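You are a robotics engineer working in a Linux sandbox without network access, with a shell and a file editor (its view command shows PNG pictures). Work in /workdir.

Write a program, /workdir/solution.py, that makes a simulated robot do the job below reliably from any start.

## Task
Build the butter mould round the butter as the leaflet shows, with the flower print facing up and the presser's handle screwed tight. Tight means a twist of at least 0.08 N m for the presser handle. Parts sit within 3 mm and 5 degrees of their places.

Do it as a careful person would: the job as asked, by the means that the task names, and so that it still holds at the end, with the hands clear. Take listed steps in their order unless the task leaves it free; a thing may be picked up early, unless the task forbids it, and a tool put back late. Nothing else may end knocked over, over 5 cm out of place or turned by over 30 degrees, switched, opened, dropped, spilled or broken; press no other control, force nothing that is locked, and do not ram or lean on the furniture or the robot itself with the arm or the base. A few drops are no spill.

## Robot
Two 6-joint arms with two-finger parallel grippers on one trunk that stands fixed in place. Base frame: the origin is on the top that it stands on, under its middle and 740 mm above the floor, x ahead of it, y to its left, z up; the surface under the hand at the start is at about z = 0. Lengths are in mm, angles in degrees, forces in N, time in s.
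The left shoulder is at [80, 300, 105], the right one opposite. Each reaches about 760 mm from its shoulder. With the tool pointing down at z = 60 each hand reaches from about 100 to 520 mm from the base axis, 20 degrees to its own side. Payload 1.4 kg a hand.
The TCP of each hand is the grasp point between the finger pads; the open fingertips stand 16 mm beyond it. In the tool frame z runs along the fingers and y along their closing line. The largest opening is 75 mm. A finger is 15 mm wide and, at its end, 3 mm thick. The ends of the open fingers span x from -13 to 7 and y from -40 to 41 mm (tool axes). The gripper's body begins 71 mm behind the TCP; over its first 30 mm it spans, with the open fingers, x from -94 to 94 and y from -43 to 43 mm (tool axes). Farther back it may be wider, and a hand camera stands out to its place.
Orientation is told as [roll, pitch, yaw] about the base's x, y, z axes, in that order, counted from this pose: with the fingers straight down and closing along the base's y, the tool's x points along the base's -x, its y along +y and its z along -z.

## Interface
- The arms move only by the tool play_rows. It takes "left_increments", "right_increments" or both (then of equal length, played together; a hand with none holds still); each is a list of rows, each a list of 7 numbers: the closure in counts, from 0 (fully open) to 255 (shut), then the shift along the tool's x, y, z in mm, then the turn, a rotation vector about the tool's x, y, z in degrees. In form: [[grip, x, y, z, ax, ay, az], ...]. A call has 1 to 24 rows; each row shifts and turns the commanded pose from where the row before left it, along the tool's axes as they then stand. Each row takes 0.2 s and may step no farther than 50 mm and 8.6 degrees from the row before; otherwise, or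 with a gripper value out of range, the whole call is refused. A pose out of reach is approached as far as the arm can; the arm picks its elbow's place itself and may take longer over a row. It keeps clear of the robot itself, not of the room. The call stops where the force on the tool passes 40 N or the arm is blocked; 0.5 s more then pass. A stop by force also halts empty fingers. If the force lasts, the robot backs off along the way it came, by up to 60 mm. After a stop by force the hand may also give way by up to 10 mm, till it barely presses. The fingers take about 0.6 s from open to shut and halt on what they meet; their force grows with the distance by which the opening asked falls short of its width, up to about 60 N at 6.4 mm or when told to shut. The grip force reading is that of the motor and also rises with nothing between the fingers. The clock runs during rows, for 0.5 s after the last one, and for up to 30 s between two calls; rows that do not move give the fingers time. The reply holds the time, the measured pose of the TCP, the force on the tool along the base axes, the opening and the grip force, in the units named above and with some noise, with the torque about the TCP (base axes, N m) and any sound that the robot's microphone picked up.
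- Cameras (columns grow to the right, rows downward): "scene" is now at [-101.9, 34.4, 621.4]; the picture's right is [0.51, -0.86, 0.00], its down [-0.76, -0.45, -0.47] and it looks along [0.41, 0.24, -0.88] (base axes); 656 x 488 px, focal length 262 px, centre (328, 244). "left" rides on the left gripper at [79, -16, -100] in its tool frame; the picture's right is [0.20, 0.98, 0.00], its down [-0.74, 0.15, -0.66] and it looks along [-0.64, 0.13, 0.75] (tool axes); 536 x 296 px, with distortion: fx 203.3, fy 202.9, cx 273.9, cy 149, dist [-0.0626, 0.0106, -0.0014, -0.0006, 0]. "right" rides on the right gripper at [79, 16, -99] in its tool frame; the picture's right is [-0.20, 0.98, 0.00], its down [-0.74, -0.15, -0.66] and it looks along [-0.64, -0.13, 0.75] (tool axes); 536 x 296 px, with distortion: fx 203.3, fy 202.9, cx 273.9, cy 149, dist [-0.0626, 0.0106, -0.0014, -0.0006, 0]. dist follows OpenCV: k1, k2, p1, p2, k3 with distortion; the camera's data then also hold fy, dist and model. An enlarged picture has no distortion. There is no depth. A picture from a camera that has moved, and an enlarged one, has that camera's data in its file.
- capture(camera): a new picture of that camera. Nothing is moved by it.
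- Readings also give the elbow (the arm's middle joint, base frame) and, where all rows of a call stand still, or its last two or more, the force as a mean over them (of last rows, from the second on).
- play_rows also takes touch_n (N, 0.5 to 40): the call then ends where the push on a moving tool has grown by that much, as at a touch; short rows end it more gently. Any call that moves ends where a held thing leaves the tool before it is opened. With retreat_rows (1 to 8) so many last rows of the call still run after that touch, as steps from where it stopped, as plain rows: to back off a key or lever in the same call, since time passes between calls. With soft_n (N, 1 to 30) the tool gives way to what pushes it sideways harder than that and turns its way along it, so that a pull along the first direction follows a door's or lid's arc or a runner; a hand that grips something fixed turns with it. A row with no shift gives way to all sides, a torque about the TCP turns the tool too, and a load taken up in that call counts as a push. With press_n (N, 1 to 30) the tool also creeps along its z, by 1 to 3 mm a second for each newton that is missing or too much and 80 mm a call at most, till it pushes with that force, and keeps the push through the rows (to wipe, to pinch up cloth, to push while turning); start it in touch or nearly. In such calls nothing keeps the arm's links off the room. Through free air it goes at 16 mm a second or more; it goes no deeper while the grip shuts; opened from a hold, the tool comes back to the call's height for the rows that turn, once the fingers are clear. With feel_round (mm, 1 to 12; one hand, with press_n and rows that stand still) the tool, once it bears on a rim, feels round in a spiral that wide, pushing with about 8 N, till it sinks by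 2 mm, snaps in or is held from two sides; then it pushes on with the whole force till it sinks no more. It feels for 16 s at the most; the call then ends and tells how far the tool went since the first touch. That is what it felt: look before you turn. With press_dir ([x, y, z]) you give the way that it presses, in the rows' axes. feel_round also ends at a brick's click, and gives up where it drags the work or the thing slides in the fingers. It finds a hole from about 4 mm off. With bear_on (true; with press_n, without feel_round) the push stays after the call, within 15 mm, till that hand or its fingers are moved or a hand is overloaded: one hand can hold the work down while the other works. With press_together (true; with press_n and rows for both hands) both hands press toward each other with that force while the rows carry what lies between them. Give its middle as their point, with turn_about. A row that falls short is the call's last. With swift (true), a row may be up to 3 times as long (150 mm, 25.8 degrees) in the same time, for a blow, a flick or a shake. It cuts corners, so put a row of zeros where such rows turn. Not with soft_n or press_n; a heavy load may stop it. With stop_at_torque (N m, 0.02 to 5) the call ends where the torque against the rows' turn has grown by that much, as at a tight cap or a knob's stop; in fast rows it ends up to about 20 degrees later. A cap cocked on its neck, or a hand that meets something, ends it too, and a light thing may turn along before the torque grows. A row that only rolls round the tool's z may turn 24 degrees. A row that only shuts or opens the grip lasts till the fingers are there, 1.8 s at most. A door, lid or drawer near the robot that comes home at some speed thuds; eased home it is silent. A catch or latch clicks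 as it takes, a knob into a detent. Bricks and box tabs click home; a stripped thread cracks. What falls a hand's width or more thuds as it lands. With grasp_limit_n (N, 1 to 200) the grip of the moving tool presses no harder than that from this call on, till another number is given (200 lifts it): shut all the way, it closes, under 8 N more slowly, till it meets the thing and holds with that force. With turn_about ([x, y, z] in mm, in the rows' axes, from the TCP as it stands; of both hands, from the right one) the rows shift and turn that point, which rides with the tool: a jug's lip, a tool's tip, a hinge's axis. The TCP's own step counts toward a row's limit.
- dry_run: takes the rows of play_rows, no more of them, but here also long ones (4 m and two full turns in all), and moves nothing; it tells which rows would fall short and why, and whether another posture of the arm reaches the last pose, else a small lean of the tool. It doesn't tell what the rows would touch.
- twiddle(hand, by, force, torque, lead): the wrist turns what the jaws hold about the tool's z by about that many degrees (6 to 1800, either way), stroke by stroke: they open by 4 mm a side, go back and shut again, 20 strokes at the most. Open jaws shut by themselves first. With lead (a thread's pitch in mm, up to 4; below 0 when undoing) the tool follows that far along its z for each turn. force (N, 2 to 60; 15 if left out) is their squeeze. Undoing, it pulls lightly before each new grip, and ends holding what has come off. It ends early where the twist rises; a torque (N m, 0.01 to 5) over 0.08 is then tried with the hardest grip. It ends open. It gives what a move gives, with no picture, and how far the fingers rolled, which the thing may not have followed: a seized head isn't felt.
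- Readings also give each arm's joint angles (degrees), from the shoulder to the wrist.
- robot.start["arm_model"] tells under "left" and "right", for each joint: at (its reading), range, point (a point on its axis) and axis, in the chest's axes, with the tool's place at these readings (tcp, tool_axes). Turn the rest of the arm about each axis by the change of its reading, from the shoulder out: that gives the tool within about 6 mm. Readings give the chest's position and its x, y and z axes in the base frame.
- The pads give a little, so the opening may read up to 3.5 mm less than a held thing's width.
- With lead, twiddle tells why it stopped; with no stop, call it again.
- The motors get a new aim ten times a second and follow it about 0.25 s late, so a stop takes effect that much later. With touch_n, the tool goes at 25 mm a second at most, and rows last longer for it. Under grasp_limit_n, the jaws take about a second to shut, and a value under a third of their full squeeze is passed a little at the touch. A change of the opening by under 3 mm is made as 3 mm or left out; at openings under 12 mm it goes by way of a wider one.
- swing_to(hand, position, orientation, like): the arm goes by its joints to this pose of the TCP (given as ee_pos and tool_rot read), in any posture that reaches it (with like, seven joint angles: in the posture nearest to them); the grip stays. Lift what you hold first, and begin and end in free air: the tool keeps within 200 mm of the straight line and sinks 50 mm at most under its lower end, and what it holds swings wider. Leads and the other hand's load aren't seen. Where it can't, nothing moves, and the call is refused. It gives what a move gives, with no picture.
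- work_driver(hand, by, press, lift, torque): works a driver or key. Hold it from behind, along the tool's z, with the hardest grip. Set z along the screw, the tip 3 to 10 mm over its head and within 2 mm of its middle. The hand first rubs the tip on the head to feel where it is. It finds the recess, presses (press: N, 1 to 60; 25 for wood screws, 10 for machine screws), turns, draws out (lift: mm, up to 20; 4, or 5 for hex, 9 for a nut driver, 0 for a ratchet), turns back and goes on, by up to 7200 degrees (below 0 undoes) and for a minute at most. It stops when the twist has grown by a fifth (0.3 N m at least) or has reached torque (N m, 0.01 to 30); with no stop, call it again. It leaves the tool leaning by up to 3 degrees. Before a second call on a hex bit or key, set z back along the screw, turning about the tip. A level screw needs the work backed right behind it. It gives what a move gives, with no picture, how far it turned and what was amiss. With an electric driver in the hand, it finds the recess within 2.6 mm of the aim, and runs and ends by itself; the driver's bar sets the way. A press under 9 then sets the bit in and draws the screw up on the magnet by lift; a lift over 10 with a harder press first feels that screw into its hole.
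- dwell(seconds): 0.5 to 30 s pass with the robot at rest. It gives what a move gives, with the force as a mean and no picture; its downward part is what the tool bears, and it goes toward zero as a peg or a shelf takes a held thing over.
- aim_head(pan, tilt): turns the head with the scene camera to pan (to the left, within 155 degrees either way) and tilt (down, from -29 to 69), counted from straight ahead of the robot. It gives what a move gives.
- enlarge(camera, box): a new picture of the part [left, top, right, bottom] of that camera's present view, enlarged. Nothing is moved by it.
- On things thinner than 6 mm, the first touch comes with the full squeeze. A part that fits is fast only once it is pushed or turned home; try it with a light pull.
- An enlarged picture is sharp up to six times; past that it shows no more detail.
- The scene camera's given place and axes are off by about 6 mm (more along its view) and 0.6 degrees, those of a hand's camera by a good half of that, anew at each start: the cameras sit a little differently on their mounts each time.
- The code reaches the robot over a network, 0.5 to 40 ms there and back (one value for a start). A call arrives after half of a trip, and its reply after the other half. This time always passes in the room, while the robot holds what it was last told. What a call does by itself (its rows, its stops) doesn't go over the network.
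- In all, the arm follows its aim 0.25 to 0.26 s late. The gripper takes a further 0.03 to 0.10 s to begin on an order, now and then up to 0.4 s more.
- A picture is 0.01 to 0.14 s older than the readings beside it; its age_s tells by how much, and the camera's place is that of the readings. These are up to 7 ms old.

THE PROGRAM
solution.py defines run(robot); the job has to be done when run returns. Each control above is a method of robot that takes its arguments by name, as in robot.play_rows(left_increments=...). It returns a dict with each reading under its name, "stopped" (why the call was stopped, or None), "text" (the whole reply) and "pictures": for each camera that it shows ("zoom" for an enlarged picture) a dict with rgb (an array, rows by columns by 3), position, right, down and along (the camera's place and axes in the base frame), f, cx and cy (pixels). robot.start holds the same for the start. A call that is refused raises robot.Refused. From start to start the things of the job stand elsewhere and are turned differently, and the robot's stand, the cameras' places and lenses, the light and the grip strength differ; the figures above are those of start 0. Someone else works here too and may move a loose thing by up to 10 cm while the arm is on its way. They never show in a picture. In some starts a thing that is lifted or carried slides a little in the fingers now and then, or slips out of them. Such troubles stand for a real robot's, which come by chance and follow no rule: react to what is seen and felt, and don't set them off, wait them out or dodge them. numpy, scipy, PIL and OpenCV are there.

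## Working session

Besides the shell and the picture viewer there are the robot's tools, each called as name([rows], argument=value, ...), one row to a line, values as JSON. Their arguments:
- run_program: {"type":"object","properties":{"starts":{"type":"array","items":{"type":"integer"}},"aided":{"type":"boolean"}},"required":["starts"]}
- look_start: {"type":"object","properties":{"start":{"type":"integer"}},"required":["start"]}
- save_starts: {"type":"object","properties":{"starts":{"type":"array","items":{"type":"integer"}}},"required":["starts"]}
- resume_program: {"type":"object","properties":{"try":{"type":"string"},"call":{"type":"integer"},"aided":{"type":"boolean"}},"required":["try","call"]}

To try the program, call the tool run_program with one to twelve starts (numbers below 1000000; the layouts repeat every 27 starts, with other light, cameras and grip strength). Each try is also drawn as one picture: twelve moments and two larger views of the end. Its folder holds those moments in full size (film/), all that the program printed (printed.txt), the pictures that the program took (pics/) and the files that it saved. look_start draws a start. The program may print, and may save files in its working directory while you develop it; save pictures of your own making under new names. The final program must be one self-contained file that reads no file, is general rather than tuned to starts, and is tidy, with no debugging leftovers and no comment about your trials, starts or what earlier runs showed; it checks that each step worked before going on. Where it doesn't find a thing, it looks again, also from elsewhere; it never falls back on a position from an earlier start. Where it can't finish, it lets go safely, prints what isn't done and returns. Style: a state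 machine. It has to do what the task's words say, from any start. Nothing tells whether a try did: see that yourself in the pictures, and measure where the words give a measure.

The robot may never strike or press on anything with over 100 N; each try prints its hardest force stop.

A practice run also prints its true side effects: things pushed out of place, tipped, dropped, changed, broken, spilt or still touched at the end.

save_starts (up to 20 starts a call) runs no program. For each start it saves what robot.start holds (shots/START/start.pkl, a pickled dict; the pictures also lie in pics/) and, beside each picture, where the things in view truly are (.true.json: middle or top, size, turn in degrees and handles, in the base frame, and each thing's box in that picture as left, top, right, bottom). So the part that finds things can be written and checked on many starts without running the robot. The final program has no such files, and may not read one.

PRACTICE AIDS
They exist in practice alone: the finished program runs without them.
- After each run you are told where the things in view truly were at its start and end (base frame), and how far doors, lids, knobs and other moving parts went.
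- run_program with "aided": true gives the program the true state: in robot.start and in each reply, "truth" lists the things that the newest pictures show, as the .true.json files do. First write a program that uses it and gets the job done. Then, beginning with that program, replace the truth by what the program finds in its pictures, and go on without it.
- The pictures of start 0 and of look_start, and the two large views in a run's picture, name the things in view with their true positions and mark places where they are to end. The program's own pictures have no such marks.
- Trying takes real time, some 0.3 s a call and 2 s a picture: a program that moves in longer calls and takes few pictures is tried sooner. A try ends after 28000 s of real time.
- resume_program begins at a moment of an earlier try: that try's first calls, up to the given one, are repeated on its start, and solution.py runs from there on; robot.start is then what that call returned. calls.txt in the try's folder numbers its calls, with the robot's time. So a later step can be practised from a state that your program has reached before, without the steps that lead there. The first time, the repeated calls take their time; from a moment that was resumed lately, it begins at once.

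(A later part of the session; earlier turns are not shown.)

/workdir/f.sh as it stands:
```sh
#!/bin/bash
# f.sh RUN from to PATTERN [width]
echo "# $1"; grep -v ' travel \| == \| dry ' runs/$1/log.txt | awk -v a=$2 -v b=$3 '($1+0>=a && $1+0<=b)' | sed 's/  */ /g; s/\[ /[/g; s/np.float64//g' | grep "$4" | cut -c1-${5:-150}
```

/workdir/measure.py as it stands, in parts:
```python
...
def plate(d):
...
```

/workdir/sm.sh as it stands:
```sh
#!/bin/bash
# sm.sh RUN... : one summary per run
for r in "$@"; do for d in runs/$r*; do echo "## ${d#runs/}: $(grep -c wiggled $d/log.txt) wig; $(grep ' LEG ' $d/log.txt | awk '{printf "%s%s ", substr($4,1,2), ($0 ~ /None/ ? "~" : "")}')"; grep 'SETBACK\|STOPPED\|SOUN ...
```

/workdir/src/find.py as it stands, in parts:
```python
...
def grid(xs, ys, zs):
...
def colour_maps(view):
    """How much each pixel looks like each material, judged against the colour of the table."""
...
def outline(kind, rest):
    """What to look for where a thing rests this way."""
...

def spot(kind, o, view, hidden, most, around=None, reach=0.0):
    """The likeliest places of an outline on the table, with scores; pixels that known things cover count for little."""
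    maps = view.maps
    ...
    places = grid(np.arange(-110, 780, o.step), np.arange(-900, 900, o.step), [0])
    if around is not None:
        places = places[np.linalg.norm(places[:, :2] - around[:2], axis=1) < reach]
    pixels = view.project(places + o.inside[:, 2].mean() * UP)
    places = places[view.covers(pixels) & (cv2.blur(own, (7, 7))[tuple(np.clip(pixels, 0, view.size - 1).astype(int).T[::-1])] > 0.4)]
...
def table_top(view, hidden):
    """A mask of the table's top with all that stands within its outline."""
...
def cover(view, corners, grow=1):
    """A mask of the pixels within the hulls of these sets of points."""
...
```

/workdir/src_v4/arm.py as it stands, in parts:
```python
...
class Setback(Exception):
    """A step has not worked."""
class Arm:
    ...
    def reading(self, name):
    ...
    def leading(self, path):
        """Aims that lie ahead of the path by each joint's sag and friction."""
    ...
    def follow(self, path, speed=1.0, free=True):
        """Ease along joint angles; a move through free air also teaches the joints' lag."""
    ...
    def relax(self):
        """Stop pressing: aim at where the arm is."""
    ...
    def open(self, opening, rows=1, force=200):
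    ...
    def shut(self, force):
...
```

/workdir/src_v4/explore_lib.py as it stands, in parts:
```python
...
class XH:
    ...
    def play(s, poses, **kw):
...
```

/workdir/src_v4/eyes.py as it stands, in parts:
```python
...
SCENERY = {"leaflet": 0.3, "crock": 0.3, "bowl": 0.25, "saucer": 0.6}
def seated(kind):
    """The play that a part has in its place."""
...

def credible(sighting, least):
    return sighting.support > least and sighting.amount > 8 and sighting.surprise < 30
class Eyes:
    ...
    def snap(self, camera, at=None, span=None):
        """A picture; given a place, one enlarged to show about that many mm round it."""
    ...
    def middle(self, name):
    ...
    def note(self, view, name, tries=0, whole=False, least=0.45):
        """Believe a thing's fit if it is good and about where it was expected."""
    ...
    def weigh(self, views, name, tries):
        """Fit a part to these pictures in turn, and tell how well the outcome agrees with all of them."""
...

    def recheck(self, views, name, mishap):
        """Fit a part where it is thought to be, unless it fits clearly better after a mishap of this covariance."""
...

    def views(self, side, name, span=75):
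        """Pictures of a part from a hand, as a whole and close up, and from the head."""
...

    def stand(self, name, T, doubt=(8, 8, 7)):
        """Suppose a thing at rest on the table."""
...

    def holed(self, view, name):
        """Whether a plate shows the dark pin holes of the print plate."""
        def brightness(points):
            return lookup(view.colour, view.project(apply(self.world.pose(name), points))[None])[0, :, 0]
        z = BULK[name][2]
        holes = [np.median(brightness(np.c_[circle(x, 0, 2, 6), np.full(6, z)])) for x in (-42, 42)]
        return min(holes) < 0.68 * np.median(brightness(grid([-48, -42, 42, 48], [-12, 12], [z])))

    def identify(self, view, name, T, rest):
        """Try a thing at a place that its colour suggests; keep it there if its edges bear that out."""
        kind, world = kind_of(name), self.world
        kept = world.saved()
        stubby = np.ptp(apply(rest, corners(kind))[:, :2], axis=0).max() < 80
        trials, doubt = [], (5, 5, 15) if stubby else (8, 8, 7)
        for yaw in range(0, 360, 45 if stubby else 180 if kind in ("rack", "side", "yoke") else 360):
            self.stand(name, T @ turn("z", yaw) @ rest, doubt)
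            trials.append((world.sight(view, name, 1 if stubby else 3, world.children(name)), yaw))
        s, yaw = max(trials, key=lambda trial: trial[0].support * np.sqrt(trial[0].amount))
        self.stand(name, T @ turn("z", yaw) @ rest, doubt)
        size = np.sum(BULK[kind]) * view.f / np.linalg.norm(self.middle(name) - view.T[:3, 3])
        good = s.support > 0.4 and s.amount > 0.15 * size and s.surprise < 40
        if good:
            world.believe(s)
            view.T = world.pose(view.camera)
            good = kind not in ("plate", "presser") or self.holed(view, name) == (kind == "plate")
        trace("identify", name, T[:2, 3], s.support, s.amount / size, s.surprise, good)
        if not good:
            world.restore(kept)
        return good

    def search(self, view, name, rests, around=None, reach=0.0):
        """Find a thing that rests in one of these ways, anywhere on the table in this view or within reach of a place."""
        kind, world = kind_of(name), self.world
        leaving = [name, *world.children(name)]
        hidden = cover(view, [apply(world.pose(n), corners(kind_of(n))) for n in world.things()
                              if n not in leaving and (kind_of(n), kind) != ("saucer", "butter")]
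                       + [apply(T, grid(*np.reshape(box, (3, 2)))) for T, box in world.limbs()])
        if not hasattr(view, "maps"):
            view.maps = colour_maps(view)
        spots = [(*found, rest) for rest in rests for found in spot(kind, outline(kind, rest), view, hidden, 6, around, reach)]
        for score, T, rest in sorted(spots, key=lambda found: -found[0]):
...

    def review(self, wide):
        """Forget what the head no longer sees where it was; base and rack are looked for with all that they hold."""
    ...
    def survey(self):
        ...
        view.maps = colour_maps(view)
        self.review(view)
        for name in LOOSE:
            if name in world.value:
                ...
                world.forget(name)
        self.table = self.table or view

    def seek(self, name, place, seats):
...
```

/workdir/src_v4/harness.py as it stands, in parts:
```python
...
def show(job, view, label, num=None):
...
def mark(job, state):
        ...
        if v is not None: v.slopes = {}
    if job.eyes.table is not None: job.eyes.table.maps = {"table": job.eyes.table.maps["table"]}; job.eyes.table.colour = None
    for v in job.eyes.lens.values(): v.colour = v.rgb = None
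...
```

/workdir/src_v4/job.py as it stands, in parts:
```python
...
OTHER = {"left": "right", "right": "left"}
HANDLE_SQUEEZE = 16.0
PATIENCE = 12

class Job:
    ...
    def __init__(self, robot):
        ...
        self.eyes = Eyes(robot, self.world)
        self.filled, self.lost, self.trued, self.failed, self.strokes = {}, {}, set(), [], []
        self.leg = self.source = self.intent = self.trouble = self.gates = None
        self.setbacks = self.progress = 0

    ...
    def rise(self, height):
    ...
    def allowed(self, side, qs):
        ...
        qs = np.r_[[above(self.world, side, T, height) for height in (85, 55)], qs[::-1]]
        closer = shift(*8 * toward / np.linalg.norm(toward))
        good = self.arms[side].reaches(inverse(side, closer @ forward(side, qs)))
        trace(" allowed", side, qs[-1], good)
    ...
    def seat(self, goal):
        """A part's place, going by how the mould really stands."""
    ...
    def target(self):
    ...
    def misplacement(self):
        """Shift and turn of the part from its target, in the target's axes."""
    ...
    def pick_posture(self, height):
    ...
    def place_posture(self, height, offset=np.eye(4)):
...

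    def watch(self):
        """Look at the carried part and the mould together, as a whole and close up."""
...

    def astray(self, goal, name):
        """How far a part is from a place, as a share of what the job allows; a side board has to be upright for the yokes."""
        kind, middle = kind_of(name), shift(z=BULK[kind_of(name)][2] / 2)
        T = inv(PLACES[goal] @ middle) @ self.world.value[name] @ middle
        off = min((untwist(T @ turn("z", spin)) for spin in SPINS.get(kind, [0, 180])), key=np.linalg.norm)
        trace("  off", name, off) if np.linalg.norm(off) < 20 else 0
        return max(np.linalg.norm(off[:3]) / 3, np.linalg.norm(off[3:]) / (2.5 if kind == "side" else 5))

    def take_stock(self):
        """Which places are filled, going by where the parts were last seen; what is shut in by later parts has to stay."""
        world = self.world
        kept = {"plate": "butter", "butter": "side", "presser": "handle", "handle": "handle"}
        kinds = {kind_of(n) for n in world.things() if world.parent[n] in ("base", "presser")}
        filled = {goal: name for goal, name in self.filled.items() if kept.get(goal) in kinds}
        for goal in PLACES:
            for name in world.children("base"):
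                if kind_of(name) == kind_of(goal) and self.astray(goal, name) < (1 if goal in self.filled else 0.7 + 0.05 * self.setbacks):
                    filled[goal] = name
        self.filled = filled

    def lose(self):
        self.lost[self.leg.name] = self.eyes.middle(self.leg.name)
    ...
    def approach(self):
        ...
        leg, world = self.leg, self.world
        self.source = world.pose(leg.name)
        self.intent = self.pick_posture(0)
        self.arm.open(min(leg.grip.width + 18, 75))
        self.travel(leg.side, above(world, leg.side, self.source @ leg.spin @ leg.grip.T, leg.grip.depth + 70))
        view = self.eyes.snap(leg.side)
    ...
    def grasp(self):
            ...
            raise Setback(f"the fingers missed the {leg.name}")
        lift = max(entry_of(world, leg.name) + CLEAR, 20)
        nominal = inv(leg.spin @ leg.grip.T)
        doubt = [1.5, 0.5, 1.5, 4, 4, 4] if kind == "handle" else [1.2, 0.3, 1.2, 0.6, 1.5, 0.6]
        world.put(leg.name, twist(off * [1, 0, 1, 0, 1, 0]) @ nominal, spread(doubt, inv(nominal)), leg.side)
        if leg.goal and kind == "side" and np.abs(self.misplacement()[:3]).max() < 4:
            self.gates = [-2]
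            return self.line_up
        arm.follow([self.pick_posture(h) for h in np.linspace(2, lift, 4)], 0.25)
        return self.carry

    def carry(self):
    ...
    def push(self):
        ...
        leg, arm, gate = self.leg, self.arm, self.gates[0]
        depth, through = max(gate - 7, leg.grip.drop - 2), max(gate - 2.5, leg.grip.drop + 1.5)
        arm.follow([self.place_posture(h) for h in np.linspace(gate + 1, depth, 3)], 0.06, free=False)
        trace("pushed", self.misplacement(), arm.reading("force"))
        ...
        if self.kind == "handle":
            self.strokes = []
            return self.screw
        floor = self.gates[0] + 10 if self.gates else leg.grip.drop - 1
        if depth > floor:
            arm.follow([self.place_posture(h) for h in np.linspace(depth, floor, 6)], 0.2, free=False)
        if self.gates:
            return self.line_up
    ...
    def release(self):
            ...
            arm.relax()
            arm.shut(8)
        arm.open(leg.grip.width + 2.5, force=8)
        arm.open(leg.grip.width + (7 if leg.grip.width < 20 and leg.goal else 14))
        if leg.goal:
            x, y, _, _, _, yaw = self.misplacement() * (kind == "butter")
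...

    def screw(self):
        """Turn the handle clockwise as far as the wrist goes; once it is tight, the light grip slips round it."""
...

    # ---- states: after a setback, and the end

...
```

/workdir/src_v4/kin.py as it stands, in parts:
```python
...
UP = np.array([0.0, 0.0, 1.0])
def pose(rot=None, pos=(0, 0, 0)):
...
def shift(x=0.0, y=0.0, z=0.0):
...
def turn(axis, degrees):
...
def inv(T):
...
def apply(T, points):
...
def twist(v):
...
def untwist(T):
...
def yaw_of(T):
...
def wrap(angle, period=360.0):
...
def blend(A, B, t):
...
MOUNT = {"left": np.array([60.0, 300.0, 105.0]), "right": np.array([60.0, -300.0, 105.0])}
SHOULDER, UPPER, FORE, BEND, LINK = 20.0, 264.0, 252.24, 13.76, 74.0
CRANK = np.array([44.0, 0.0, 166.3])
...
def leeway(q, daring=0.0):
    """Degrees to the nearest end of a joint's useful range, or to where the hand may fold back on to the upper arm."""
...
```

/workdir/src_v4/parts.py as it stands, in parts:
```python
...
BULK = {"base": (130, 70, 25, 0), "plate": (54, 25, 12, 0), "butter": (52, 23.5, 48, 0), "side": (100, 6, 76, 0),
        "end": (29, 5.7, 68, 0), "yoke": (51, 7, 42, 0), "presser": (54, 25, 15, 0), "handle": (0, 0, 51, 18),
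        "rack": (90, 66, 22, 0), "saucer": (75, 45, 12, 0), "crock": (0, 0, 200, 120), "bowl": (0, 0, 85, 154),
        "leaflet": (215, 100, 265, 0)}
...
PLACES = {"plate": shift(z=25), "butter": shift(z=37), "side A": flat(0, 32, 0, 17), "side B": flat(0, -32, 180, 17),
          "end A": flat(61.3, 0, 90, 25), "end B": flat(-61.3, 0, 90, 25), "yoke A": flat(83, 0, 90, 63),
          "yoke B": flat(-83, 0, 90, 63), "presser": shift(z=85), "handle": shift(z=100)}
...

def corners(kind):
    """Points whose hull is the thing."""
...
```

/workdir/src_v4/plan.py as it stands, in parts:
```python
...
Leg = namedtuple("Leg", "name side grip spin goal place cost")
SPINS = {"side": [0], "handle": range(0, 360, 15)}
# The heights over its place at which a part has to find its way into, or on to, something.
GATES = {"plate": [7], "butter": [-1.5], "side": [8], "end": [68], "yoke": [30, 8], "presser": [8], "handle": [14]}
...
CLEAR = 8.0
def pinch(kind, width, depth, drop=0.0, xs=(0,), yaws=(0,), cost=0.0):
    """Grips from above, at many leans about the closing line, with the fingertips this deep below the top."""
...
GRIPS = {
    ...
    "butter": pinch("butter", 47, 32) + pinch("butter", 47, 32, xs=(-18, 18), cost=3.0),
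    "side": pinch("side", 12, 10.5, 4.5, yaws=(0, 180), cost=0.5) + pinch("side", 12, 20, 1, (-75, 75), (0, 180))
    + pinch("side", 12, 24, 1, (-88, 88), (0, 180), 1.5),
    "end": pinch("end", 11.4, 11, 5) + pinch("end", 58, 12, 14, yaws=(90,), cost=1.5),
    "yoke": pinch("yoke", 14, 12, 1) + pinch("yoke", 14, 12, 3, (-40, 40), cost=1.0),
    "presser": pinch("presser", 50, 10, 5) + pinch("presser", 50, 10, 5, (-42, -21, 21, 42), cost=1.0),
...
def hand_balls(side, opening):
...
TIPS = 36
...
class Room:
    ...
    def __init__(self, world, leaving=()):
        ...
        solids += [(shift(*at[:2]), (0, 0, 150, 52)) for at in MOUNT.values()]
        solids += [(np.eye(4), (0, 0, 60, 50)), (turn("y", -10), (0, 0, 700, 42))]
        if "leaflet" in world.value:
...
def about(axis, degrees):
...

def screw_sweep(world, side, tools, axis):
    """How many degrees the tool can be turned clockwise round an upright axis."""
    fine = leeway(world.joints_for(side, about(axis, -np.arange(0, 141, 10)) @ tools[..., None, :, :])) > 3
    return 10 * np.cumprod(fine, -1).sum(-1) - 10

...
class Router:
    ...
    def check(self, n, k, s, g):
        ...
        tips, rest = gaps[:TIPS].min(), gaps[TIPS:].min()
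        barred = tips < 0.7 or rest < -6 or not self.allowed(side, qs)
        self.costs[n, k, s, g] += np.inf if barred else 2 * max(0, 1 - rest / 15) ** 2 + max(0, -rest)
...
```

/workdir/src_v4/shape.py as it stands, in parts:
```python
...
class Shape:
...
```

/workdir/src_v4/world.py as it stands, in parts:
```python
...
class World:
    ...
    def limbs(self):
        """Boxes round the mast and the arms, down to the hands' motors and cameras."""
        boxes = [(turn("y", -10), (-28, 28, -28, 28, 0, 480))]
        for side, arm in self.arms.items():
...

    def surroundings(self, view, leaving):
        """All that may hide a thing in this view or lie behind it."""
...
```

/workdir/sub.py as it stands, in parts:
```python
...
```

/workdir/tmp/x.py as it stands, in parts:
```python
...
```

```bash
cd /workdir && python3 - <<'E'
from sub import *
sub('world','boxes = [(turn("y", -10), (-28, 28, -28, 28, 0, 480))]','boxes = [(MAST, (-22, 22, -22, 22, 0, 550))]')
sub('plan','(turn("y", -10), (0, 0, 700, 42))','(MAST, (0, 0, 700, 42))')
sub('kin','SHOULDER, UPPER,','MAST = turn("y", -15)\nSHOULDER, UPPER,')
# --- survey
sub('find','''def spot(kind, o, view, hidden, most, around=None, reach=0.0):
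    """The likeliest places of an outline on the table, with scores; pixels that known things cover count for little."""''',
'''def spot(kind, o, view, hidden, most, possible):
    """The likeliest places of an outline on the table, with scores; pixels that known things cover count for little."""''')
sub('find','''    if around is not None:
        places = places[np.linalg.norm(places[:, :2] - around[:2], axis=1) < reach]
''','''    places = places[possible(places)]
''')
between('eyes','    def holed(self','    def review(','''    def holed(self, view, name):
        """Whether a plate shows the dark pin holes of the print plate."""
        world, eye, ratios = self.world, view.T[:3, 3], [1.0]
        for x in (-42, 42):
            points = apply(world.pose(name), np.c_[np.r_[circle(x, 0, 2, 8), circle(x, 0, 9, 8)], np.full(16, BULK[name][2])])
            if np.median(world.surroundings(view, [name]).cast(eye, points - eye)[0]) > 0.99:
                hole, rim = np.median(lookup(view.colour, view.project(points).reshape(2, 8, 2))[..., 0], 1)
                ratios.append(hole / max(rim, 1))
        return min(ratios) < 0.68

    def identify(self, view, name, T, rest):
        """Put a thing at a place that its colour suggests, and tell how well its edges bear that out."""
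        kind, world = kind_of(name), self.world
        stubby = np.ptp(apply(rest, corners(kind))[:, :2], axis=0).max() < 80
        trials, doubt = [], (5, 5, 15) if stubby else (8, 8, 7)
        for yaw in range(0, 360, 45 if stubby else 180 if kind in ("rack", "side", "yoke") else 360):
            self.stand(name, T @ turn("z", yaw) @ rest, doubt)
            trials.append((world.sight(view, name, 1 if stubby else 3, world.children(name)), yaw))
        s, yaw = max(trials, key=lambda trial: trial[0].support * np.sqrt(trial[0].amount))
        self.stand(name, T @ turn("z", yaw) @ rest, doubt)
        size = np.sum(BULK[kind]) * view.f / np.linalg.norm(self.middle(name) - view.T[:3, 3])
        world.believe(s)
        view.T = world.pose(view.camera)
        good = s.amount > 0.15 * size and s.surprise < 40
        if kind in ("plate", "presser"):
            good &= self.holed(view, name) == (kind == "plate")
        trace("identify", name, T[:2, 3], s.support, s.weakest, s.amount / size, s.surprise, good)
        return s.support * good

    def search(self, view, name, rests, around=np.zeros(3), reach=np.inf):
        """Find a thing that rests on the table in one of these ways, in this view and within reach of a place."""
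        kind, world = kind_of(name), self.world
        leaving = [name, *world.children(name)]
        hidden = cover(view, [apply(world.pose(n), corners(kind_of(n))) for n in world.things()
                              if n not in leaving and (kind_of(n), kind) != ("saucer", "butter")] + world.limb_corners())

        def possible(places):
            return (np.linalg.norm((places - around)[:, :2], axis=1) < reach) & (self.on_table(places) | (kind in SCENERY))

        if not hasattr(view, "maps"):
            view.maps = colour_maps(view)
        spots = [(*found, rest) for rest in rests for found in spot(kind, outline(kind, rest), view, hidden, 6, possible)]
        before = world.saved()
        outcomes = [(0.45, before)]
        for score, T, rest in sorted(spots, key=lambda found: -found[0]):
            if score < SCENERY.get(kind, 0.25) or outcomes[-1][0] > 0.7:
                break
            if kind in SCENERY:
                self.stand(name, T)
                return True
            world.restore(before)
            close = self.snap("scene", T[:3, 3] + 20 * UP, 2.2 * BULK[kind][0] + 90) if view.camera == "scene camera" else view
            outcomes.append((self.identify(close, name, T, rest), world.saved()))
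        best = max(outcomes, key=lambda outcome: outcome[0])
        world.restore(best[1])
        return best is not outcomes[0]

''')
sub('eyes','''    def stand(self''','''    def on_table(self, points):
        return lookup(self.table.maps["top"], self.table.project(points * [1, 1, 0])[:, None].reshape(-1, 1, 2))[:, 0] > 0.5

    def stand(self''')
sub('eyes','''        self.review(view)
''','''        if self.table is None:
            view.maps["top"] = table_top(view, cover(view, world.limb_corners()))
            self.table = view
        self.review(view)
''')
sub('eyes','''        self.table = self.table or view
''','')
sub('world','''    def surroundings(self''','''    def limb_corners(self):
        return [apply(T, grid(*np.reshape(box, (3, 2)))) for T, box in self.limbs()]

    def surroundings(self''')
sub('eyes','''        return lookup(self.table.maps["top"], self.table.project(points * [1, 1, 0])[:, None].reshape(-1, 1, 2))[:, 0] > 0.5
''','''        columns, rows = np.clip(self.table.project(points * [1, 1, 0]), 0, self.table.size - 1).astype(int).T
        return self.table.maps["top"][rows, columns] > 0.5
''')
sub('harness','''job.eyes.table.maps = {"table": job.eyes.table.maps["table"]}''','''job.eyes.table.maps = {k: job.eyes.table.maps[k] for k in ("table", "top")}''')
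E
python3 tmp/s1.py; grep -n "outline(\|spot(" tmp/c1.py
```

```text
0 base:14/-1 plate:8/-1 butter:12/-1 yoke:17/-1 yoke:15/-1 presser:7/-0 handle:9/-90 bowl:2/-86 saucer:7/-3 leaflet:0/1 rack:13/-1 7s
8 base:4/0 plate:2/1 butter:3/-0 yoke:5/0 yoke:6/-0 presser:2/0 handle:1/-90 bowl:4/-78 rack:6/0 saucer:1/-2 9s
9 base:4/-0 plate:9/-0 butter:6/-1 yoke:3/-0 yoke:3/0 presser:7/-1 handle:9/-91 saucer:6/3 leaflet:5/-1 crock:4/87 rack:4/-0 7s
13 base:4/-1 plate:3/0 butter:2/-0 yoke:4/-0 yoke:4/0 presser:4/-0 handle:3/-92 crock:14/76 saucer:10/-1 rack:4/0 leaflet:18/-3 8s
14 base:1/0 plate:2/1 butter:3/0 yoke:3/1 yoke:3/0 presser:5/0 handle:4/-90 saucer:3/-1 crock:13/-90 rack:2/0 leaflet:6/-1 bowl:3/-90 10s
17 base:5/0 plate:4/-0 butter:5/0 yoke:5/-1 yoke:4/0 presser:3/0 handle:4/-90 bowl:14/-76 saucer:8/-0 rack:4/-0 9s
22 base:6/0 plate:6/-0 butter:6/-0 yoke:6/0 yoke:6/-1 presser:6/-0 handle:6/-90 rack:6/-0 saucer:4/-1 bowl:7/-90 crock:9/-90 leaflet:26/1 8s
24 base:4/0 plate:2/-0 butter:4/-0 yoke:4/-0 yoke:5/0 presser:4/-1 handle:3/-90 rack:4/0 crock:9/78 saucer:7/1 leaflet:2/-2 11s
17:            sp=spot(k,outline(k,USUAL_REST.get(k,np.eye(4))),v,cover(v,hulls),4)
```

```bash
cd /workdir && python3 - <<'E'
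from sub import *
sub('plan','''    "side": pinch("side", 12, 10.5, 4.5, yaws=(0, 180), cost=0.5) + pinch("side", 12, 20, 1, (-75, 75), (0, 180))
    + pinch("side", 12, 24, 1, (-88, 88), (0, 180), 1.5),
    "end": pinch("end", 11.4, 11, 5) + pinch("end", 58, 12, 14, yaws=(90,), cost=1.5),
''','''    "side": pinch("side", 12, 20, 1, (-75, 0, 75), (0, 180)) + pinch("side", 12, 24, 1, (-88, 88), (0, 180), 1.5)
    + pinch("side", 12, 9, 5, yaws=(0, 180), cost=9.0),
    "end": pinch("end", 11.4, 10, 7) + pinch("end", 11.4, 10, 13.5, cost=1.0) + pinch("end", 58, 11, 14.5, yaws=(90,), cost=2.0),
''')
sub('plan','''barred = tips < 0.7 or''','''barred = tips < (3 if goal and self.kind in ("side", "end") else 0.7) or''')
sub('plan','''    fine = leeway(world.joints_for(side, about(axis, -np.arange(0, 141, 10)) @ tools[..., None, :, :])) > 3
''','''    fine = leeway(world.joints_for(side, about(axis, -np.arange(0, 141, 10)) @ tools[..., None, :, :])) > margin
''')
sub('plan','def screw_sweep(world, side, tools, axis):','def screw_sweep(world, side, tools, axis, margin=3):')
E
cat > /tmp/pp.sh <<'E'
cd /workdir; python3 tmp/p1.py $(seq 0 13) > /tmp/pa.txt & python3 tmp/p1.py $(seq 14 26) > /tmp/pb.txt; wait; cat /tmp/pa.txt /tmp/pb.txt
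E
bash /tmp/pp.sh | awk '{print $1,$4,$5,$6,$7,$NF}'
```

```text
0 si:l15 si:l0>l20 en:l25 en:l25e 2s
1 si:l15 si:l15 en:l20 en:l25 2s
2 si:l0 si:l-15 en:l20 en:l30 1s
3 si:l30 si:r30 en:r30 en:r50 2s
4 si:l15 si:l20 en:l-25 en:r25 2s
5 si:r15 si:l15 en:l25 en:r30 2s
6 si:l10 si:l10>l15 en:l20 en:l20e 3s
7 si:r10 si:r20>r10 en:l35 en:l45 3s
8 si:l15 si:l15>l10 en:l35 en:l30e 2s
9 si:r10 si:r25 en:r20 en:r20 3s
10 si:r20 si:r0 en:r-25 en:l40 3s
11 si:r10 si:l-15>r20 en:l40 en:l45 3s
12 si:l10 si:l5>l5 en:l20e en:l20e 2s
13 si:r10 si:l45 en:r30 en:r25e 2s
14 si:r25 si:r15>r0 en:r20 en:r25 2s
15 si:r25 si:l10 en:l25 en:l-25 2s
16 si:l10 si:l5 en:l20e en:l20e 2s
17 si:l35 si:l0(4) en:l20 en:l25 2s
18 si:r5 si:r20 en:r20 en:r15 2s
19 si:l10 si:l15 en:l20 en:l25 2s
20 si:r5 si:r-5 en:r20 en:r20 2s
21 si:l10 si:l20 en:r30 en:r50 3s
22 si:l10 si:l5 en:r45 en:l30e(3) 2s
23 si:l10 si:l10>l5 en:l20e en:l25e 2s
24 si:r40 si:l45>r30 en:l35 en:l40 3s
25 si:r20 si:l35 en:l45 en:r25 2s
26 si:l10 si:l5 en:l15 en:l20 2s
```

```bash
cd /workdir && python3 - <<'E'
from sub import *
sub('job','''        closer = shift(*8 * toward / np.linalg.norm(toward))
''','''        closer = shift(*max(8 - 4 * self.setbacks, 0) * toward / np.linalg.norm(toward))
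''')
sub('job','''    def watch(self):''','''    def floor(self):
        """The height over its place at which a part is let go, so that the fingers touch nothing below."""
        leg = self.leg
        tips = apply(inv(self.world.value[leg.name]), hand_balls(leg.side, leg.grip.width)[:TIPS, :3])
        deeper = BULK[self.kind][2] - leg.grip.depth - tips[:, 2].min()
        return np.clip(leg.grip.drop + deeper * (leg.grip.drop > 1), 0, max(GATES[self.kind][-1] - 3, 0))

    def watch(self):''')
between('job','    def astray(','    def lose(','''    def astray(self, goal, name):
        """How far a part is from a place, as a share of what the job allows; a side board has to be upright for the yokes."""
        kind, middle = kind_of(name), shift(z=BULK[kind_of(name)][2] / 2)
        T = inv(PLACES[goal] @ middle) @ self.world.value[name] @ middle
        off = min((untwist(T @ turn("z", spin)) for spin in SPINS.get(kind, [0, 180])), key=np.linalg.norm)
        trace("  off", name, off) if np.linalg.norm(off) < 20 else 0
        return max(np.linalg.norm(off[:3]) / 3, np.linalg.norm(off[3:]) / (3 if kind == "side" else 5))

    def take_stock(self):
        """Which places are filled, going by where the parts were last seen; what is shut in by later parts has to stay."""
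        world = self.world
        filled = {goal: name for goal, name in self.filled.items() if name in world.value and shut_in(world, name)}
        for goal in PLACES:
            leeway = (0.6 if goal == "butter" and goal not in self.filled else 1) + 0.1 * self.setbacks
            for name in world.children("base"):
                if kind_of(name) == kind_of(goal) and self.astray(goal, name) < leeway:
                    filled[goal] = name
        self.filled = filled

''')
sub('job','''        self.source = world.pose(leg.name)
        arm.follow([self.pick_posture(h) for h in np.linspace(leg.grip.depth + 6, 2.5, 4)], 0.3)
        arm.follow([self.pick_posture(0)], 0.1)
''','''        if leg.goal and kind == "side" and np.abs(self.misplacement()[:3]).max() < 3:
            return self.straighten
        self.source = world.pose(leg.name)
        arm.follow([self.pick_posture(h) for h in np.linspace(leg.grip.depth + 6, 3, 4)], 0.3)
        arm.follow([self.pick_posture(0.7)], 0.1)
''')
sub('job','''        lift = max(entry_of(world, leg.name) + CLEAR, 20)
''','''        lift, on_stud = max(entry_of(world, leg.name) + CLEAR, 20), world.parent[leg.name] == "presser"
''')
sub('job','''        if leg.goal and kind == "side" and np.abs(self.misplacement()[:3]).max() < 4:
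            self.gates = [-2]
            return self.line_up
        arm.follow([self.pick_posture(h) for h in np.linspace(2, lift, 4)], 0.25)
        return self.carry
''','''        if on_stud:
            return self.screw
        arm.follow([self.pick_posture(h) for h in np.linspace(2, lift, 4)], 0.25)
        return self.carry

    def straighten(self):
        """A side board that leans in its slot is drawn upright by closing the fingers lightly round where it belongs."""
        leg, world, arm = self.leg, self.world, self.arm
        self.source = self.target()
        arm.open(50)
        arm.follow([self.pick_posture(h) for h in np.linspace(leg.grip.depth + 10, 4, 5)], 0.2)
        arm.open(0, 12, 4)
        world.put(leg.name, inv(world.pose(leg.side)) @ self.source, seated("side"), leg.side)
        return self.release
''')
sub('job','''        depth, through = max(gate - 7, leg.grip.drop - 2), max(gate - 2.5, leg.grip.drop + 1.5)
''','''        depth, through = max(gate - 7, self.floor() - 2), max(gate - 2.5, self.floor() + 1.5)
''')
sub('job','''        floor = self.gates[0] + 10 if self.gates else leg.grip.drop - 1
        if depth > floor:
            arm.follow([self.place_posture(h) for h in np.linspace(depth, floor, 6)], 0.2, free=False)
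''','''        floor = self.gates[0] + 10 if self.gates else self.floor()
        if depth > floor:
            arm.follow([self.place_posture(h) for h in np.linspace(depth, floor, 6)], 0.2, free=False)
''')
sub('job','''            self.strokes = []
''','''            self.twists = []
''')
sub('job','''self.failed, self.strokes =''','''self.failed, self.twists =''')
sub('job','''            arm.shut(8)
        arm.open(leg.grip.width + 2.5, force=8)
        arm.open(leg.grip.width + (7 if leg.grip.width < 20 and leg.goal else 14))
''','''            trace("  relaxed", untwist(inv(T) @ world.pose(leg.name))[:3])
            arm.shut(8)
        arm.open(leg.grip.width + 3.5, force=8)
        trace("  opened", untwist(inv(T) @ world.pose(leg.name))[:3], arm.reading("opening"))
        arm.open(leg.grip.width + (7 if leg.grip.width < 20 and leg.goal else 14))
''')
between('job','    def screw(self):','    # ---- states: after a setback','''    def tight(self):
        """Whether the last two steps of turning met clearly more twist than those before."""
        return len(self.twists) > 1 and min(self.twists[-2:]) > min(np.median(self.twists), 0.09) + TIGHT

    def screw(self):
        """Turn the handle clockwise round the mould's middle, step by step, as far as the wrist goes or till it is tight."""
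        world, arm, side = self.world, self.arm, self.leg.side
        height, axis = self.misplacement()[2], apply(world.pose("base"), PLACES["handle"][:3, 3])
        tool = pose(self.target()[:3, :3], axis + (height + (-2.5 if height > 8 else 0.5)) * UP) @ inv(world.value["handle"])
        for _ in range(2):
            arm.follow([world.joints_for(side, tool)], 0.1, free=False)
        for angle in range(10, max(screw_sweep(world, side, tool, axis, -2), 20) + 1, 10):
            arm.play(arm.leading(world.joints_for(side, about(axis, [5 - angle, -angle]) @ tool)), slipping=True)
            self.twists.append(arm.reading("torque")[2])
            if self.tight():
                break
        trace("stroke", height, angle, np.int_(100 * np.array(self.twists[-angle // 10:])), arm.reading("force"), arm.reading("finger_force"), (world.pose("handle")[:3, 3] - axis))
        arm.relax()
        arm.open(52)
        world.put("handle", shift(z=BULK["presser"][2] + height), spread([0.3, 0.3, 1.5, 1, 1, 0]), "presser")
        world.put("presser", PLACES["presser"], spread([1.5, 1.2, 0.2, 0.3, 0.3, 1.5]), "base")
        return self.regrip

    def regrip(self):
        """Swing the open fingers back round the handle, see how it sits, and grip it anew unless it is tight and central."""
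        world, eyes, arm, side = self.world, self.eyes, self.arm, self.leg.side
        spins, grips = turn("z", np.arange(0, 360, 10.0)), [grip for grip in GRIPS["handle"] if grip.T[2, 2] < -0.7]
        stud, axis = self.seat("handle"), self.seat("handle")[:3, 3]
        tools = stud @ shift(z=self.misplacement()[2]) @ spins[:, None] @ np.array([grip.T for grip in grips])
        k, g = np.unravel_index((screw_sweep(world, side, tools, axis) - 250 * tools[..., 2, 2]).argmax(), tools.shape[:2])
        now = world.pose(side)
        back = wrap(yaw_of(tools[k, g]) - yaw_of(now) - 90) + 90
        path = [about(axis, back * t) @ blend(now, about(axis, -back) @ tools[k, g], t) for t in np.linspace(0.1, 1, 10)]
        arm.follow(world.joints_for(side, np.array(path)), 0.8)
        views = eyes.views(side, "handle", 90)
        eyes.note_mould(views, "presser")
        seen = eyes.weigh(views, "handle", 1) > 0.35
        show(self, views, "regrip")
        if not seen:
            self.lose()
            raise Setback("the handle has come off the stud")
        self.leg = self.leg._replace(grip=grips[g], spin=np.eye(4), place=spins[k])
        height, aside = self.misplacement()[2], np.hypot(*world.value["presser"][:2, 3])
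        trace("regrip", height, "lean", np.degrees(np.arccos(-grips[g].T[2, 2])), back, self.tight(), untwist(world.value["presser"]))
        if self.tight() and height < 2.5:
            self.nudges += 1
            if aside < 1.6 + 0.3 * self.nudges:
                self.filled["handle"] = "handle"
                self.rise(45)
                return self.choose
        elif self.tight() or len(self.twists) > 250:
            self.twists = []
            raise Setback("the handle does not screw down")
        arm.follow([world.joints_for(side, self.target() @ shift(z=height) @ grips[g].T)], 0.1)
        off = untwist(inv(world.pose(side)) @ self.target() @ shift(z=height) @ grips[g].T)
        self.close()
        world.put("handle", twist(off * [1, 0, 1, 0, 1, 0]) @ inv(grips[g].T), spread([0.5] * 6), side)
        return self.screw

''')
sub('job','''self.setbacks = self.progress = 0''','''self.setbacks = self.progress = self.nudges = 0''')
sub('job','''HANDLE_SQUEEZE = 16.0
''','''HANDLE_SQUEEZE = 18.0
TIGHT = 0.11
''')
sub('parts','''def corners(kind):''','''def nearest_place(kind, T):
    """The place in the mould, either way round, that is nearest to this pose."""
    places = [P @ turn("z", spin) for goal, P in PLACES.items() if goal.startswith(kind) for spin in SPINS.get(kind, [0, 180])]
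    return min(places, key=lambda P: np.linalg.norm(untwist(inv(P) @ T)))


def corners(kind):''')
sub('plan','''SPINS = {"side": [0], "handle": range(0, 360, 15)}
''','')
sub('parts','''LYING = ''','''SPINS = {"side": [0], "handle": range(0, 360, 15)}
LYING = ''')
sub('eyes','''def credible(''','''def shut_in(world, name):
    """Whether later parts hold this one in its place."""
    kinds = [kind_of(n) for n in world.things() if world.parent[n] in ("base", "presser")]
    later, count = {"plate": ("butter", 1), "butter": ("side", 2), "side": ("yoke", 2), "end": ("presser", 1),
                    "yoke": ("presser", 1)}.get(kind_of(name), ("handle", 1))
    return kinds.count(later) >= count


def credible(''')
between('eyes','    def recheck(','    def views(','''    def recheck(self, views, name, guesses):
        """Fit a part where it is thought to be, unless another guess (pose, covariance, handicap) fits clearly better."""
        world = self.world
        before = world.saved()
        outcomes = [(self.weigh(views, name, 0), world.saved())]
        for (T, cov, handicap), order in itertools.product(guesses, (views, views[::-1])):
            if max(outcome[0] for outcome in outcomes) + handicap < 0.7:
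                world.restore(before)
                world.put(name, T, cov, world.parent[name])
                outcomes.append((self.weigh(order, name, 4) - handicap, world.saved()))
        best = max(outcomes, key=lambda outcome: outcome[0])
        world.restore((best if best[0] > 0.35 else outcomes[0])[1])
        trace(" MISHAP" if np.abs(untwist(inv(before[0][name]) @ world.value[name])).max() > 2.5 else " no mishap", name, np.array([o[0] for o in outcomes]), untwist(inv(before[0][name]) @ world.value[name]))
        return best[0] > 0.35

    def note_held(self, views, name):
        world, T = self.world, self.world.value[name]
        world.loosen(name, spread([0.3, 0, 0.3, 0, 0.3, 0], inv(T)))
        return self.recheck(views, name, [(T, spread([3, 0.3, 3, 0.5, 4, 0.5], inv(T)), 0.12)])

    def note_mould(self, views, latest=None):
        """Fit the base and the parts on it, of which the latest and the side boards may be askew; returns those that were seen."""
        world = self.world
        world.loosen("base", spread([0.2, 0.2, 0, 0, 0, 0.1]))
        if not sum(self.note(view, "base", 1, least=0.4) for view in views):
            raise Setback("the base has been moved")
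        seen = set()
        for name in world.children("base"):
            kind, T = kind_of(name), world.value[name]
            guesses = [(nearest_place(kind, T), seated(kind), 0.06)]
            if name == latest or kind == "side" and not shut_in(world, name):
                guesses.append((T, spread([1, 1, 3, 6, 1.5, 0.5] if kind == "side" else [2, 2, 4, 3, 3, 3]), 0.15))
            elif kind in ("plate", "butter"):
                self.note(views[0], name)
                continue
            world.loosen(name, spread([0.1, 0.1, 0, 0.3, 0, 0]))
            if self.recheck(views, name, guesses):
                seen.add(name)
        return seen

''')
E
cat src/head.py
```

```text
import re
from collections import namedtuple

import cv2
```

```bash
cd /workdir && sed -i 's/^import re$/import itertools\nimport re/' src/head.py && grep -n "^import\|^from" dev.py; sed -i '1s/^/import itertools\n/' dev.py; python3 build.py dev - - tmp/x.py && python3 -m pyflakes solution.py 2>/dev/null | head
```

```text
1:import pickle, json, time, glob, sys
2111 lines
```

run_program(starts=[38,40,60,43], aided=true)

```text
start 38: the program ran to its end; ended at 919 s after 916 calls; force stops 0; side effects: none; picture: runs/030_start38/film.png
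truly, at the start (base frame, mm): butter mould base middle [297.0, -202.0, 18.0], turned 17.0 degrees; flower print plate middle [91.0, -433.0, 6.0], turned -4.0 degrees; chilled butter block middle [359.0, -631.0, 24.0], turned -25.0 degrees; grooved side board middle [389.0, 41.0, 46.0], turned -126.0 degrees; end board middle [287.0, 57.0, 42.0], turned -36.0 degrees; clamping yoke middle [146.0, 116.0, 21.0], turned 27.0 degrees; grooved side board middle [352.0, 68.0, 46.0], turned -126.0 degrees; end board middle [342.0, 133.0, 42.0], turned -36.0 degrees; clamping yoke middle [408.0, 260.0, 21.0], turned 163.0 degrees; presser plate middle [230.0, -718.0, 15.0], turned 106.0 degrees; presser handle middle [446.0, -436.0, 17.0], turned 177.0 degrees; leaflet middle [583.0, -301.0, 133.0], turned -89.0 degrees; butter saucer middle [347.0, -460.0, 6.0], turned -90.0 degrees; cream crock middle [604.0, 260.0, 97.0], turned -90.0 degrees; board rack middle [352.0, 68.0, 11.0], turned -126.0 degrees; milk setting bowl middle [591.0, -690.0, 42.0], turned -90.0 degrees
truly, at the end (base frame, mm): butter mould base middle [297.0, -202.0, 18.0], turned 17.0 degrees; chilled butter block middle [296.0, -201.0, 64.0], turned 16.0 degrees; grooved side board middle [287.0, -171.0, 58.0], turned 16.0 degrees; end board middle [237.0, -220.0, 62.0], turned 17.0 degrees; clamping yoke middle [376.0, -178.0, 87.0], turned 16.0 degrees; grooved side board middle [306.0, -233.0, 58.0], turned -164.0 degrees; end board middle [356.0, -184.0, 62.0], turned -163.0 degrees; clamping yoke middle [217.0, -225.0, 87.0], turned 16.0 degrees; presser plate middle [295.0, -203.0, 103.0], turned -165.0 degrees; presser handle middle [295.0, -203.0, 130.0], turned 61.0 degrees
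The mould is built and its handle is tight.

start 40: the program ran to its end; ended at 927 s after 815 calls; force stops 0; side effects: none; picture: runs/030_start40/film.png
truly, at the start (base frame, mm): butter mould base middle [441.0, -189.0, 18.0], turned 176.0 degrees; flower print plate middle [163.0, -484.0, 6.0], turned -93.0 degrees; chilled butter block middle [339.0, -558.0, 24.0], turned -69.0 degrees; grooved side board middle [288.0, 6.0, 46.0], turned -88.0 degrees; end board middle [198.0, -45.0, 42.0], turned 2.0 degrees; clamping yoke middle [385.0, 126.0, 21.0], turned -122.0 degrees; grooved side board middle [242.0, 4.0, 46.0], turned -88.0 degrees; end board middle [194.0, 49.0, 42.0], turned 2.0 degrees; clamping yoke middle [436.0, -4.0, 21.0], turned -127.0 degrees; presser plate middle [462.0, -694.0, 15.0], turned -171.0 degrees; presser handle middle [289.0, -388.0, 17.0], turned -32.0 degrees; cream crock middle [517.0, 284.0, 97.0], turned -76.0 degrees; butter saucer middle [443.0, -477.0, 6.0], turned -76.0 degrees; board rack middle [242.0, 4.0, 11.0], turned -88.0 degrees; leaflet middle [706.0, -142.0, 133.0], turned -75.0 degrees
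truly, at the end (base frame, mm): butter mould base middle [441.0, -189.0, 18.0], turned 176.0 degrees; chilled butter block middle [440.0, -189.0, 64.0], turned -6.0 degrees; grooved side board middle [444.0, -156.0, 58.0], turned -5.0 degrees; clamping yoke middle [524.0, -195.0, 87.0], turned -5.0 degrees; grooved side board middle [438.0, -220.0, 58.0], turned 175.0 degrees; end board middle [379.0, -184.0, 62.0], turned -5.0 degrees; clamping yoke middle [358.0, -181.0, 87.0], turned -5.0 degrees; presser plate middle [442.0, -188.0, 103.0], turned 174.0 degrees; presser handle middle [442.0, -188.0, 130.0], turned 174.0 degrees
The mould is built and its handle is tight.

start 60: the program ran to its end; ended at 1037 s after 1233 calls; force stops 0; side effects: none; picture: runs/030_start60/film.png
truly, at the start (base frame, mm): butter mould base middle [391.0, 300.0, 18.0], turned -12.0 degrees; flower print plate middle [31.0, 143.0, 6.0], turned -149.0 degrees; chilled butter block middle [180.0, 218.0, 24.0], turned -60.0 degrees; grooved side board middle [363.0, 528.0, 46.0], turned -125.0 degrees; end board middle [261.0, 542.0, 42.0], turned -35.0 degrees; clamping yoke middle [140.0, 638.0, 21.0], turned -6.0 degrees; grooved side board middle [325.0, 554.0, 46.0], turned -125.0 degrees; end board middle [315.0, 619.0, 42.0], turned -35.0 degrees; clamping yoke middle [308.0, 703.0, 21.0], turned -108.0 degrees; presser plate middle [181.0, -155.0, 15.0], turned 21.0 degrees; presser handle middle [403.0, 104.0, 17.0], turned 97.0 degrees; milk setting bowl middle [501.0, -244.0, 42.0], turned -96.0 degrees; leaflet middle [646.0, 222.0, 133.0], turned -93.0 degrees; board rack middle [325.0, 554.0, 11.0], turned -125.0 degrees; butter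 saucer middle [280.0, 9.0, 6.0], turned -96.0 degrees
truly, at the end (base frame, mm): butter mould base middle [413.0, 345.0, 18.0], turned -16.0 degrees; chilled butter block middle [412.0, 346.0, 64.0], turned -17.0 degrees; grooved side board middle [422.0, 376.0, 58.0], turned -17.0 degrees; end board middle [472.0, 328.0, 62.0], turned -17.0 degrees; clamping yoke middle [333.0, 369.0, 87.0], turned -17.0 degrees; grooved side board middle [403.0, 314.0, 58.0], turned 163.0 degrees; end board middle [353.0, 362.0, 62.0], turned -17.0 degrees; clamping yoke middle [493.0, 321.0, 87.0], turned -17.0 degrees; presser plate middle [412.0, 345.0, 103.0], turned 162.0 degrees; presser handle middle [412.0, 345.0, 130.0], turned 37.0 degrees
The mould is built and its handle is tight.

start 43: the program ran to its end; ended at 961 s after 888 calls; force stops 0; side effects: none; picture: runs/030_start43/film.png
truly, at the start (base frame, mm): butter mould base middle [295.0, 129.0, 18.0], turned 154.0 degrees; flower print plate middle [199.0, -36.0, 6.0], turned -69.0 degrees; chilled butter block middle [405.0, -117.0, 28.0], turned 66.0 degrees; grooved side board middle [468.0, 354.0, 46.0], turned -104.0 degrees; end board middle [368.0, 330.0, 42.0], turned -14.0 degrees; clamping yoke middle [173.0, 460.0, 21.0], turned 141.0 degrees; grooved side board middle [424.0, 365.0, 46.0], turned -104.0 degrees; end board middle [390.0, 421.0, 42.0], turned -14.0 degrees; clamping yoke middle [418.0, 595.0, 21.0], turned -99.0 degrees; presser plate middle [225.0, -253.0, 15.0], turned 173.0 degrees; presser handle middle [341.0, -241.0, 17.0], turned -11.0 degrees; milk setting bowl middle [507.0, -406.0, 42.0], turned -103.0 degrees; butter saucer middle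 [412.0, -108.0, 6.0], turned -129.0 degrees; board rack middle [424.0, 365.0, 11.0], turned -104.0 degrees; leaflet middle [657.0, -20.0, 133.0], turned -102.0 degrees
truly, at the end (base frame, mm): butter mould base middle [295.0, 129.0, 18.0], turned 154.0 degrees; flower print plate middle [296.0, 128.0, 34.0], turned -26.0 degrees; chilled butter block middle [294.0, 129.0, 64.0], turned 154.0 degrees; grooved side board middle [310.0, 158.0, 58.0], turned -27.0 degrees; end board middle [351.0, 101.0, 62.0], turned 153.0 degrees; clamping yoke middle [370.0, 92.0, 87.0], turned 153.0 degrees; grooved side board middle [281.0, 100.0, 58.0], turned 153.0 degrees; end board middle [241.0, 156.0, 62.0], turned 153.0 degrees; clamping yoke middle [221.0, 167.0, 87.0], turned 153.0 degrees; presser plate middle [296.0, 129.0, 103.0], turned -28.0 degrees; presser handle middle [296.0, 129.0, 130.0], turned 107.0 degrees
The mould is built and its handle is tight.
```

```bash
cd /workdir; ./sm.sh 030; grep END runs/030*/log.txt | cut -d: -f2
```

```text
## 030_start38: 1 wig; pl pl bu si si~ si en en en en en yo yo yo pr ha~ ha 
82 STOPPED reach , approached as far as the arm can: row 2 (row 2: joint 4 at its end (1 is at the shoulder); short by 10.0 mm and
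82 SETBACK the right arm stopped: out of reach
## 030_start40: 2 wig; pl pl bu bu si si si si en en si en yo yo pr ha~ ha 
76 SETBACK the butter is not under the hand
805 STOPPED reach , approached as far as the arm can: row 21 (row 21: the arm can't take that pose from this posture; short by 11.
805 SETBACK the right arm stopped: out of reach
807 STOPPED reach , approached as far as the arm can: row 9 (row 9: the arm is stretched; short by 21.0 mm and 2.0 degrees) right 
807 SETBACK the right arm stopped: out of reach
809 STOPPED reach , approached as far as the arm can: row 9 (row 9: the arm is stretched; short by 30.0 mm and 3.0 degrees) right 
809 SETBACK the right arm stopped: out of reach
## 030_start43: 3 wig; pl pl bu si si si en en si yo yo pr~ pr~ pr~ pr pr ha~ ha~ ha~ ha ha 
214 SETBACK the side 1 does not go in
## 030_start60: 0 wig; pl~ pl pl~ pl pl pl pl pl bu bu bu si si~ si en en si yo yo pr ha~ ha~ ha 
381 SETBACK the base has been moved
421 STOPPED reach , approached as far as the arm can: row 2 (row 2: joint 4 at its end (1 is at the shoulder); short by 10.0 mm an
421 SETBACK the left arm stopped: out of reach
446 STOPPED play_rows stopped in row 1 (left hand): the held thing left the tool; the commanded pose is now the measured one
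 916   919 END real 2097.50 cpu 191.27
 815   927 END real 2109.89 cpu 192.60
 888   961 END real 2158.33 cpu 176.41
1233  1037 END real 2407.31 cpu 227.45
```

```bash
cd /workdir; for s in 40 43 60; do n=$(grep 'TRUTH.*side([^)]*,5[789] y[-0-9]* t\([4-9]\|1[0-9]\))' runs/030_start$s/log.txt | head -1 | awk '{print $1}'); grep 'LEG' runs/030_start$s/log.txt | awk -v n=$n '$1<n' | tail -1 | sed 's/  */ /g' | cut -c1-80;  ./f.sh 030_start$s $((n-9)) $((n+3)) 'TRUTH\|pushed\|watch \[\|relaxed\|opened\|wigg' 140; done; ./f.sh 030_start43 185 216 'TRUTH.*side\|pushed\|watch \[\|LEG\|wigg' 120
```

```text
 222 230 LEG end 1 right end A lean 30.00 [-5. 0. 75.11] 0.94 [ 380.39 -193. 27.
# 030_start40
 257 267 watch [-0.36 -0.8 68.59 -0.47 -0.15 0.03] in hand [-1.96 0.09 -1.42 0.27 -0.75 -0.36]
 258 270 TRUTH side(438,-221,58 y176 t0) end(380,-184,123 y-4 t0)
 258 270 pushed [-0.52 0.06 61.71 -0.06 0.1 -0.1 ] [5.5, 0.8, 3.0]
 259 272 TRUTH end(380,-184,73 y-4 t0)
 262 272 watch [-0.37 0.11 11.23 0.47 0.11 0.2 ] in hand [-2.16 0.07 -1.17 0.26 -0.68 -0.37]
 263 274 relaxed [-0.37 0.21 -0.07]
 265 277 TRUTH side(444,-150,58 y-4 t11) end(380,-184,62 y-5 t0)
 265 277 opened [-0.38 0.18 -0.09] 15.00
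 290 270 LEG end 2 left end B lean -15.00 [ 2.59 0. 75.01] 2.02 [352.22 103.41 2
# 030_start43
 317 300 watch [0.04 0.52 70.28 -2.16 -0.04 0.07] in hand [-1.57 0.01 -0.03 0.06 0.03 -0.06]
 318 303 TRUTH end(350,102,123 y153 t1)
 318 303 pushed [-0.09 0.07 60.66 -0.56 -0.01 -0.14] [-2.6, 1.8, -2.2]
 319 306 TRUTH end(350,102,69 y154 t0) side(281,100,58 y154 t0)
 322 306 watch [0.57 0.58 6.3 -0.04 -0.15 -0.02] in hand [-1.57 0.04 0.03 0.1 0.01 -0.02]
 323 308 TRUTH end(351,102,68 y154 t0)
 323 308 relaxed [0.62 -1.31 0.26]
 325 310 TRUTH side(312,162,58 y-26 t8) end(351,102,62 y154 t0)
 325 310 opened [0.05 0.13 -0.03] 15.00
 651 406 LEG end 2 left end B lean 35.00 [-5.74 0. 74.83] 1.42 [472.61 330.34 27
# 030_start60
 676 429 watch [0.14 0.19 70.07 -0.01 -0.2 -0.1 ] in hand [-1.25 -0.08 -0.01 -0.27 -0.66 0.24]
 677 433 TRUTH end(471,328,124 y-15 t1)
 677 433 pushed [1.56 0.51 61.79 0.31 -0.08 -0.08] [2.4, -0.2, 0.8]
 678 435 TRUTH end(471,328,71 y-15 t1)
 681 435 watch [0.21 -0.15 9.37 0.13 -0. 0.09] in hand [-1.3 -0.09 0.09 -0.27 -0.76 0.24]
 682 438 relaxed [0.03 -0.11 -0.79]
 684 440 TRUTH side(423,382,58 y-16 t11) end(472,328,62 y-15 t0)
 684 440 opened [0.12 -0.09 -0.39] 14.90
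# 030_start43
 185 168 TRUTH side(467,351,64 y-104 t1)
 186 173 TRUTH side(321,175,98 y-27 t1)
 188 174 TRUTH side(313,162,80 y-26 t1)
 191 174 watch [0.64 4.99 22.54 -0.63 0.17 0.1 ] in hand [-0.62 -0.02 1.06 0.41 -0.08 0.1 ]
 192 177 TRUTH side(310,158,73 y-26 t0)
 195 177 watch [-0.16 0.27 15.68 0.06 0.26 -0.05] in hand [-0.65 -0.02 1.03 0.38 -0.14 0.1 ]
 196 179 TRUTH side(311,157,70 y-26 t0)
 197 180 TRUTH side(310,158,68 y-26 t0)
 198 181 TRUTH side(310,158,69 y-26 t0)
 201 181 watch [0.27 0.27 11.36 0.17 -0.34 0.14] in hand [-0.62 -0.02 0.99 0.36 -0.16 0.1 ]
 202 184 TRUTH side(311,157,65 y-26 t1)
 202 184 pushed [1.16 -0.09 6.7 0.14 -0.35 -0.11] [2.0, -1.1, 8.0]
 203 188 TRUTH side(311,157,64 y-26 t1)
 203 188 wiggled [1.32 0.23 5.66 0.11 -0.96 -0.02] [-1.4, 1.3, 1.1]
 206 188 watch [1.63 0.12 6.43 0.08 -1.06 0.06] in hand [-0.6 -0.02 0.94 0.35 -0.21 0.08]
 207 193 wiggled [1.48 0.26 6.19 0.24 -1.05 -0.06] [-2.2, 1.7, 1.2]
 210 193 watch [1.69 0.08 6.31 0.2 -1.21 0. ] in hand [-0.58 -0.02 0.94 0.34 -0.24 0.07]
 211 199 wiggled [1.57 -0.09 6.3 -0.04 -1.1 0.15] [-4.9, 2.5, 0.2]
 214 199 watch [1.56 -0.16 6.47 -0.03 -1.09 0.06] in hand [-0.67 -0.02 1.04 0.33 -0.24 0.06]
 215 202 TRUTH side(312,157,113 y-26 t1)
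 215 202 LEG side 1 left side B lean 4.76 [73.37 0.02 73.48] 0.21 [311.43 159.39 19.94]
 216 203 TRUTH side(318,175,100 y-27 t0)
```

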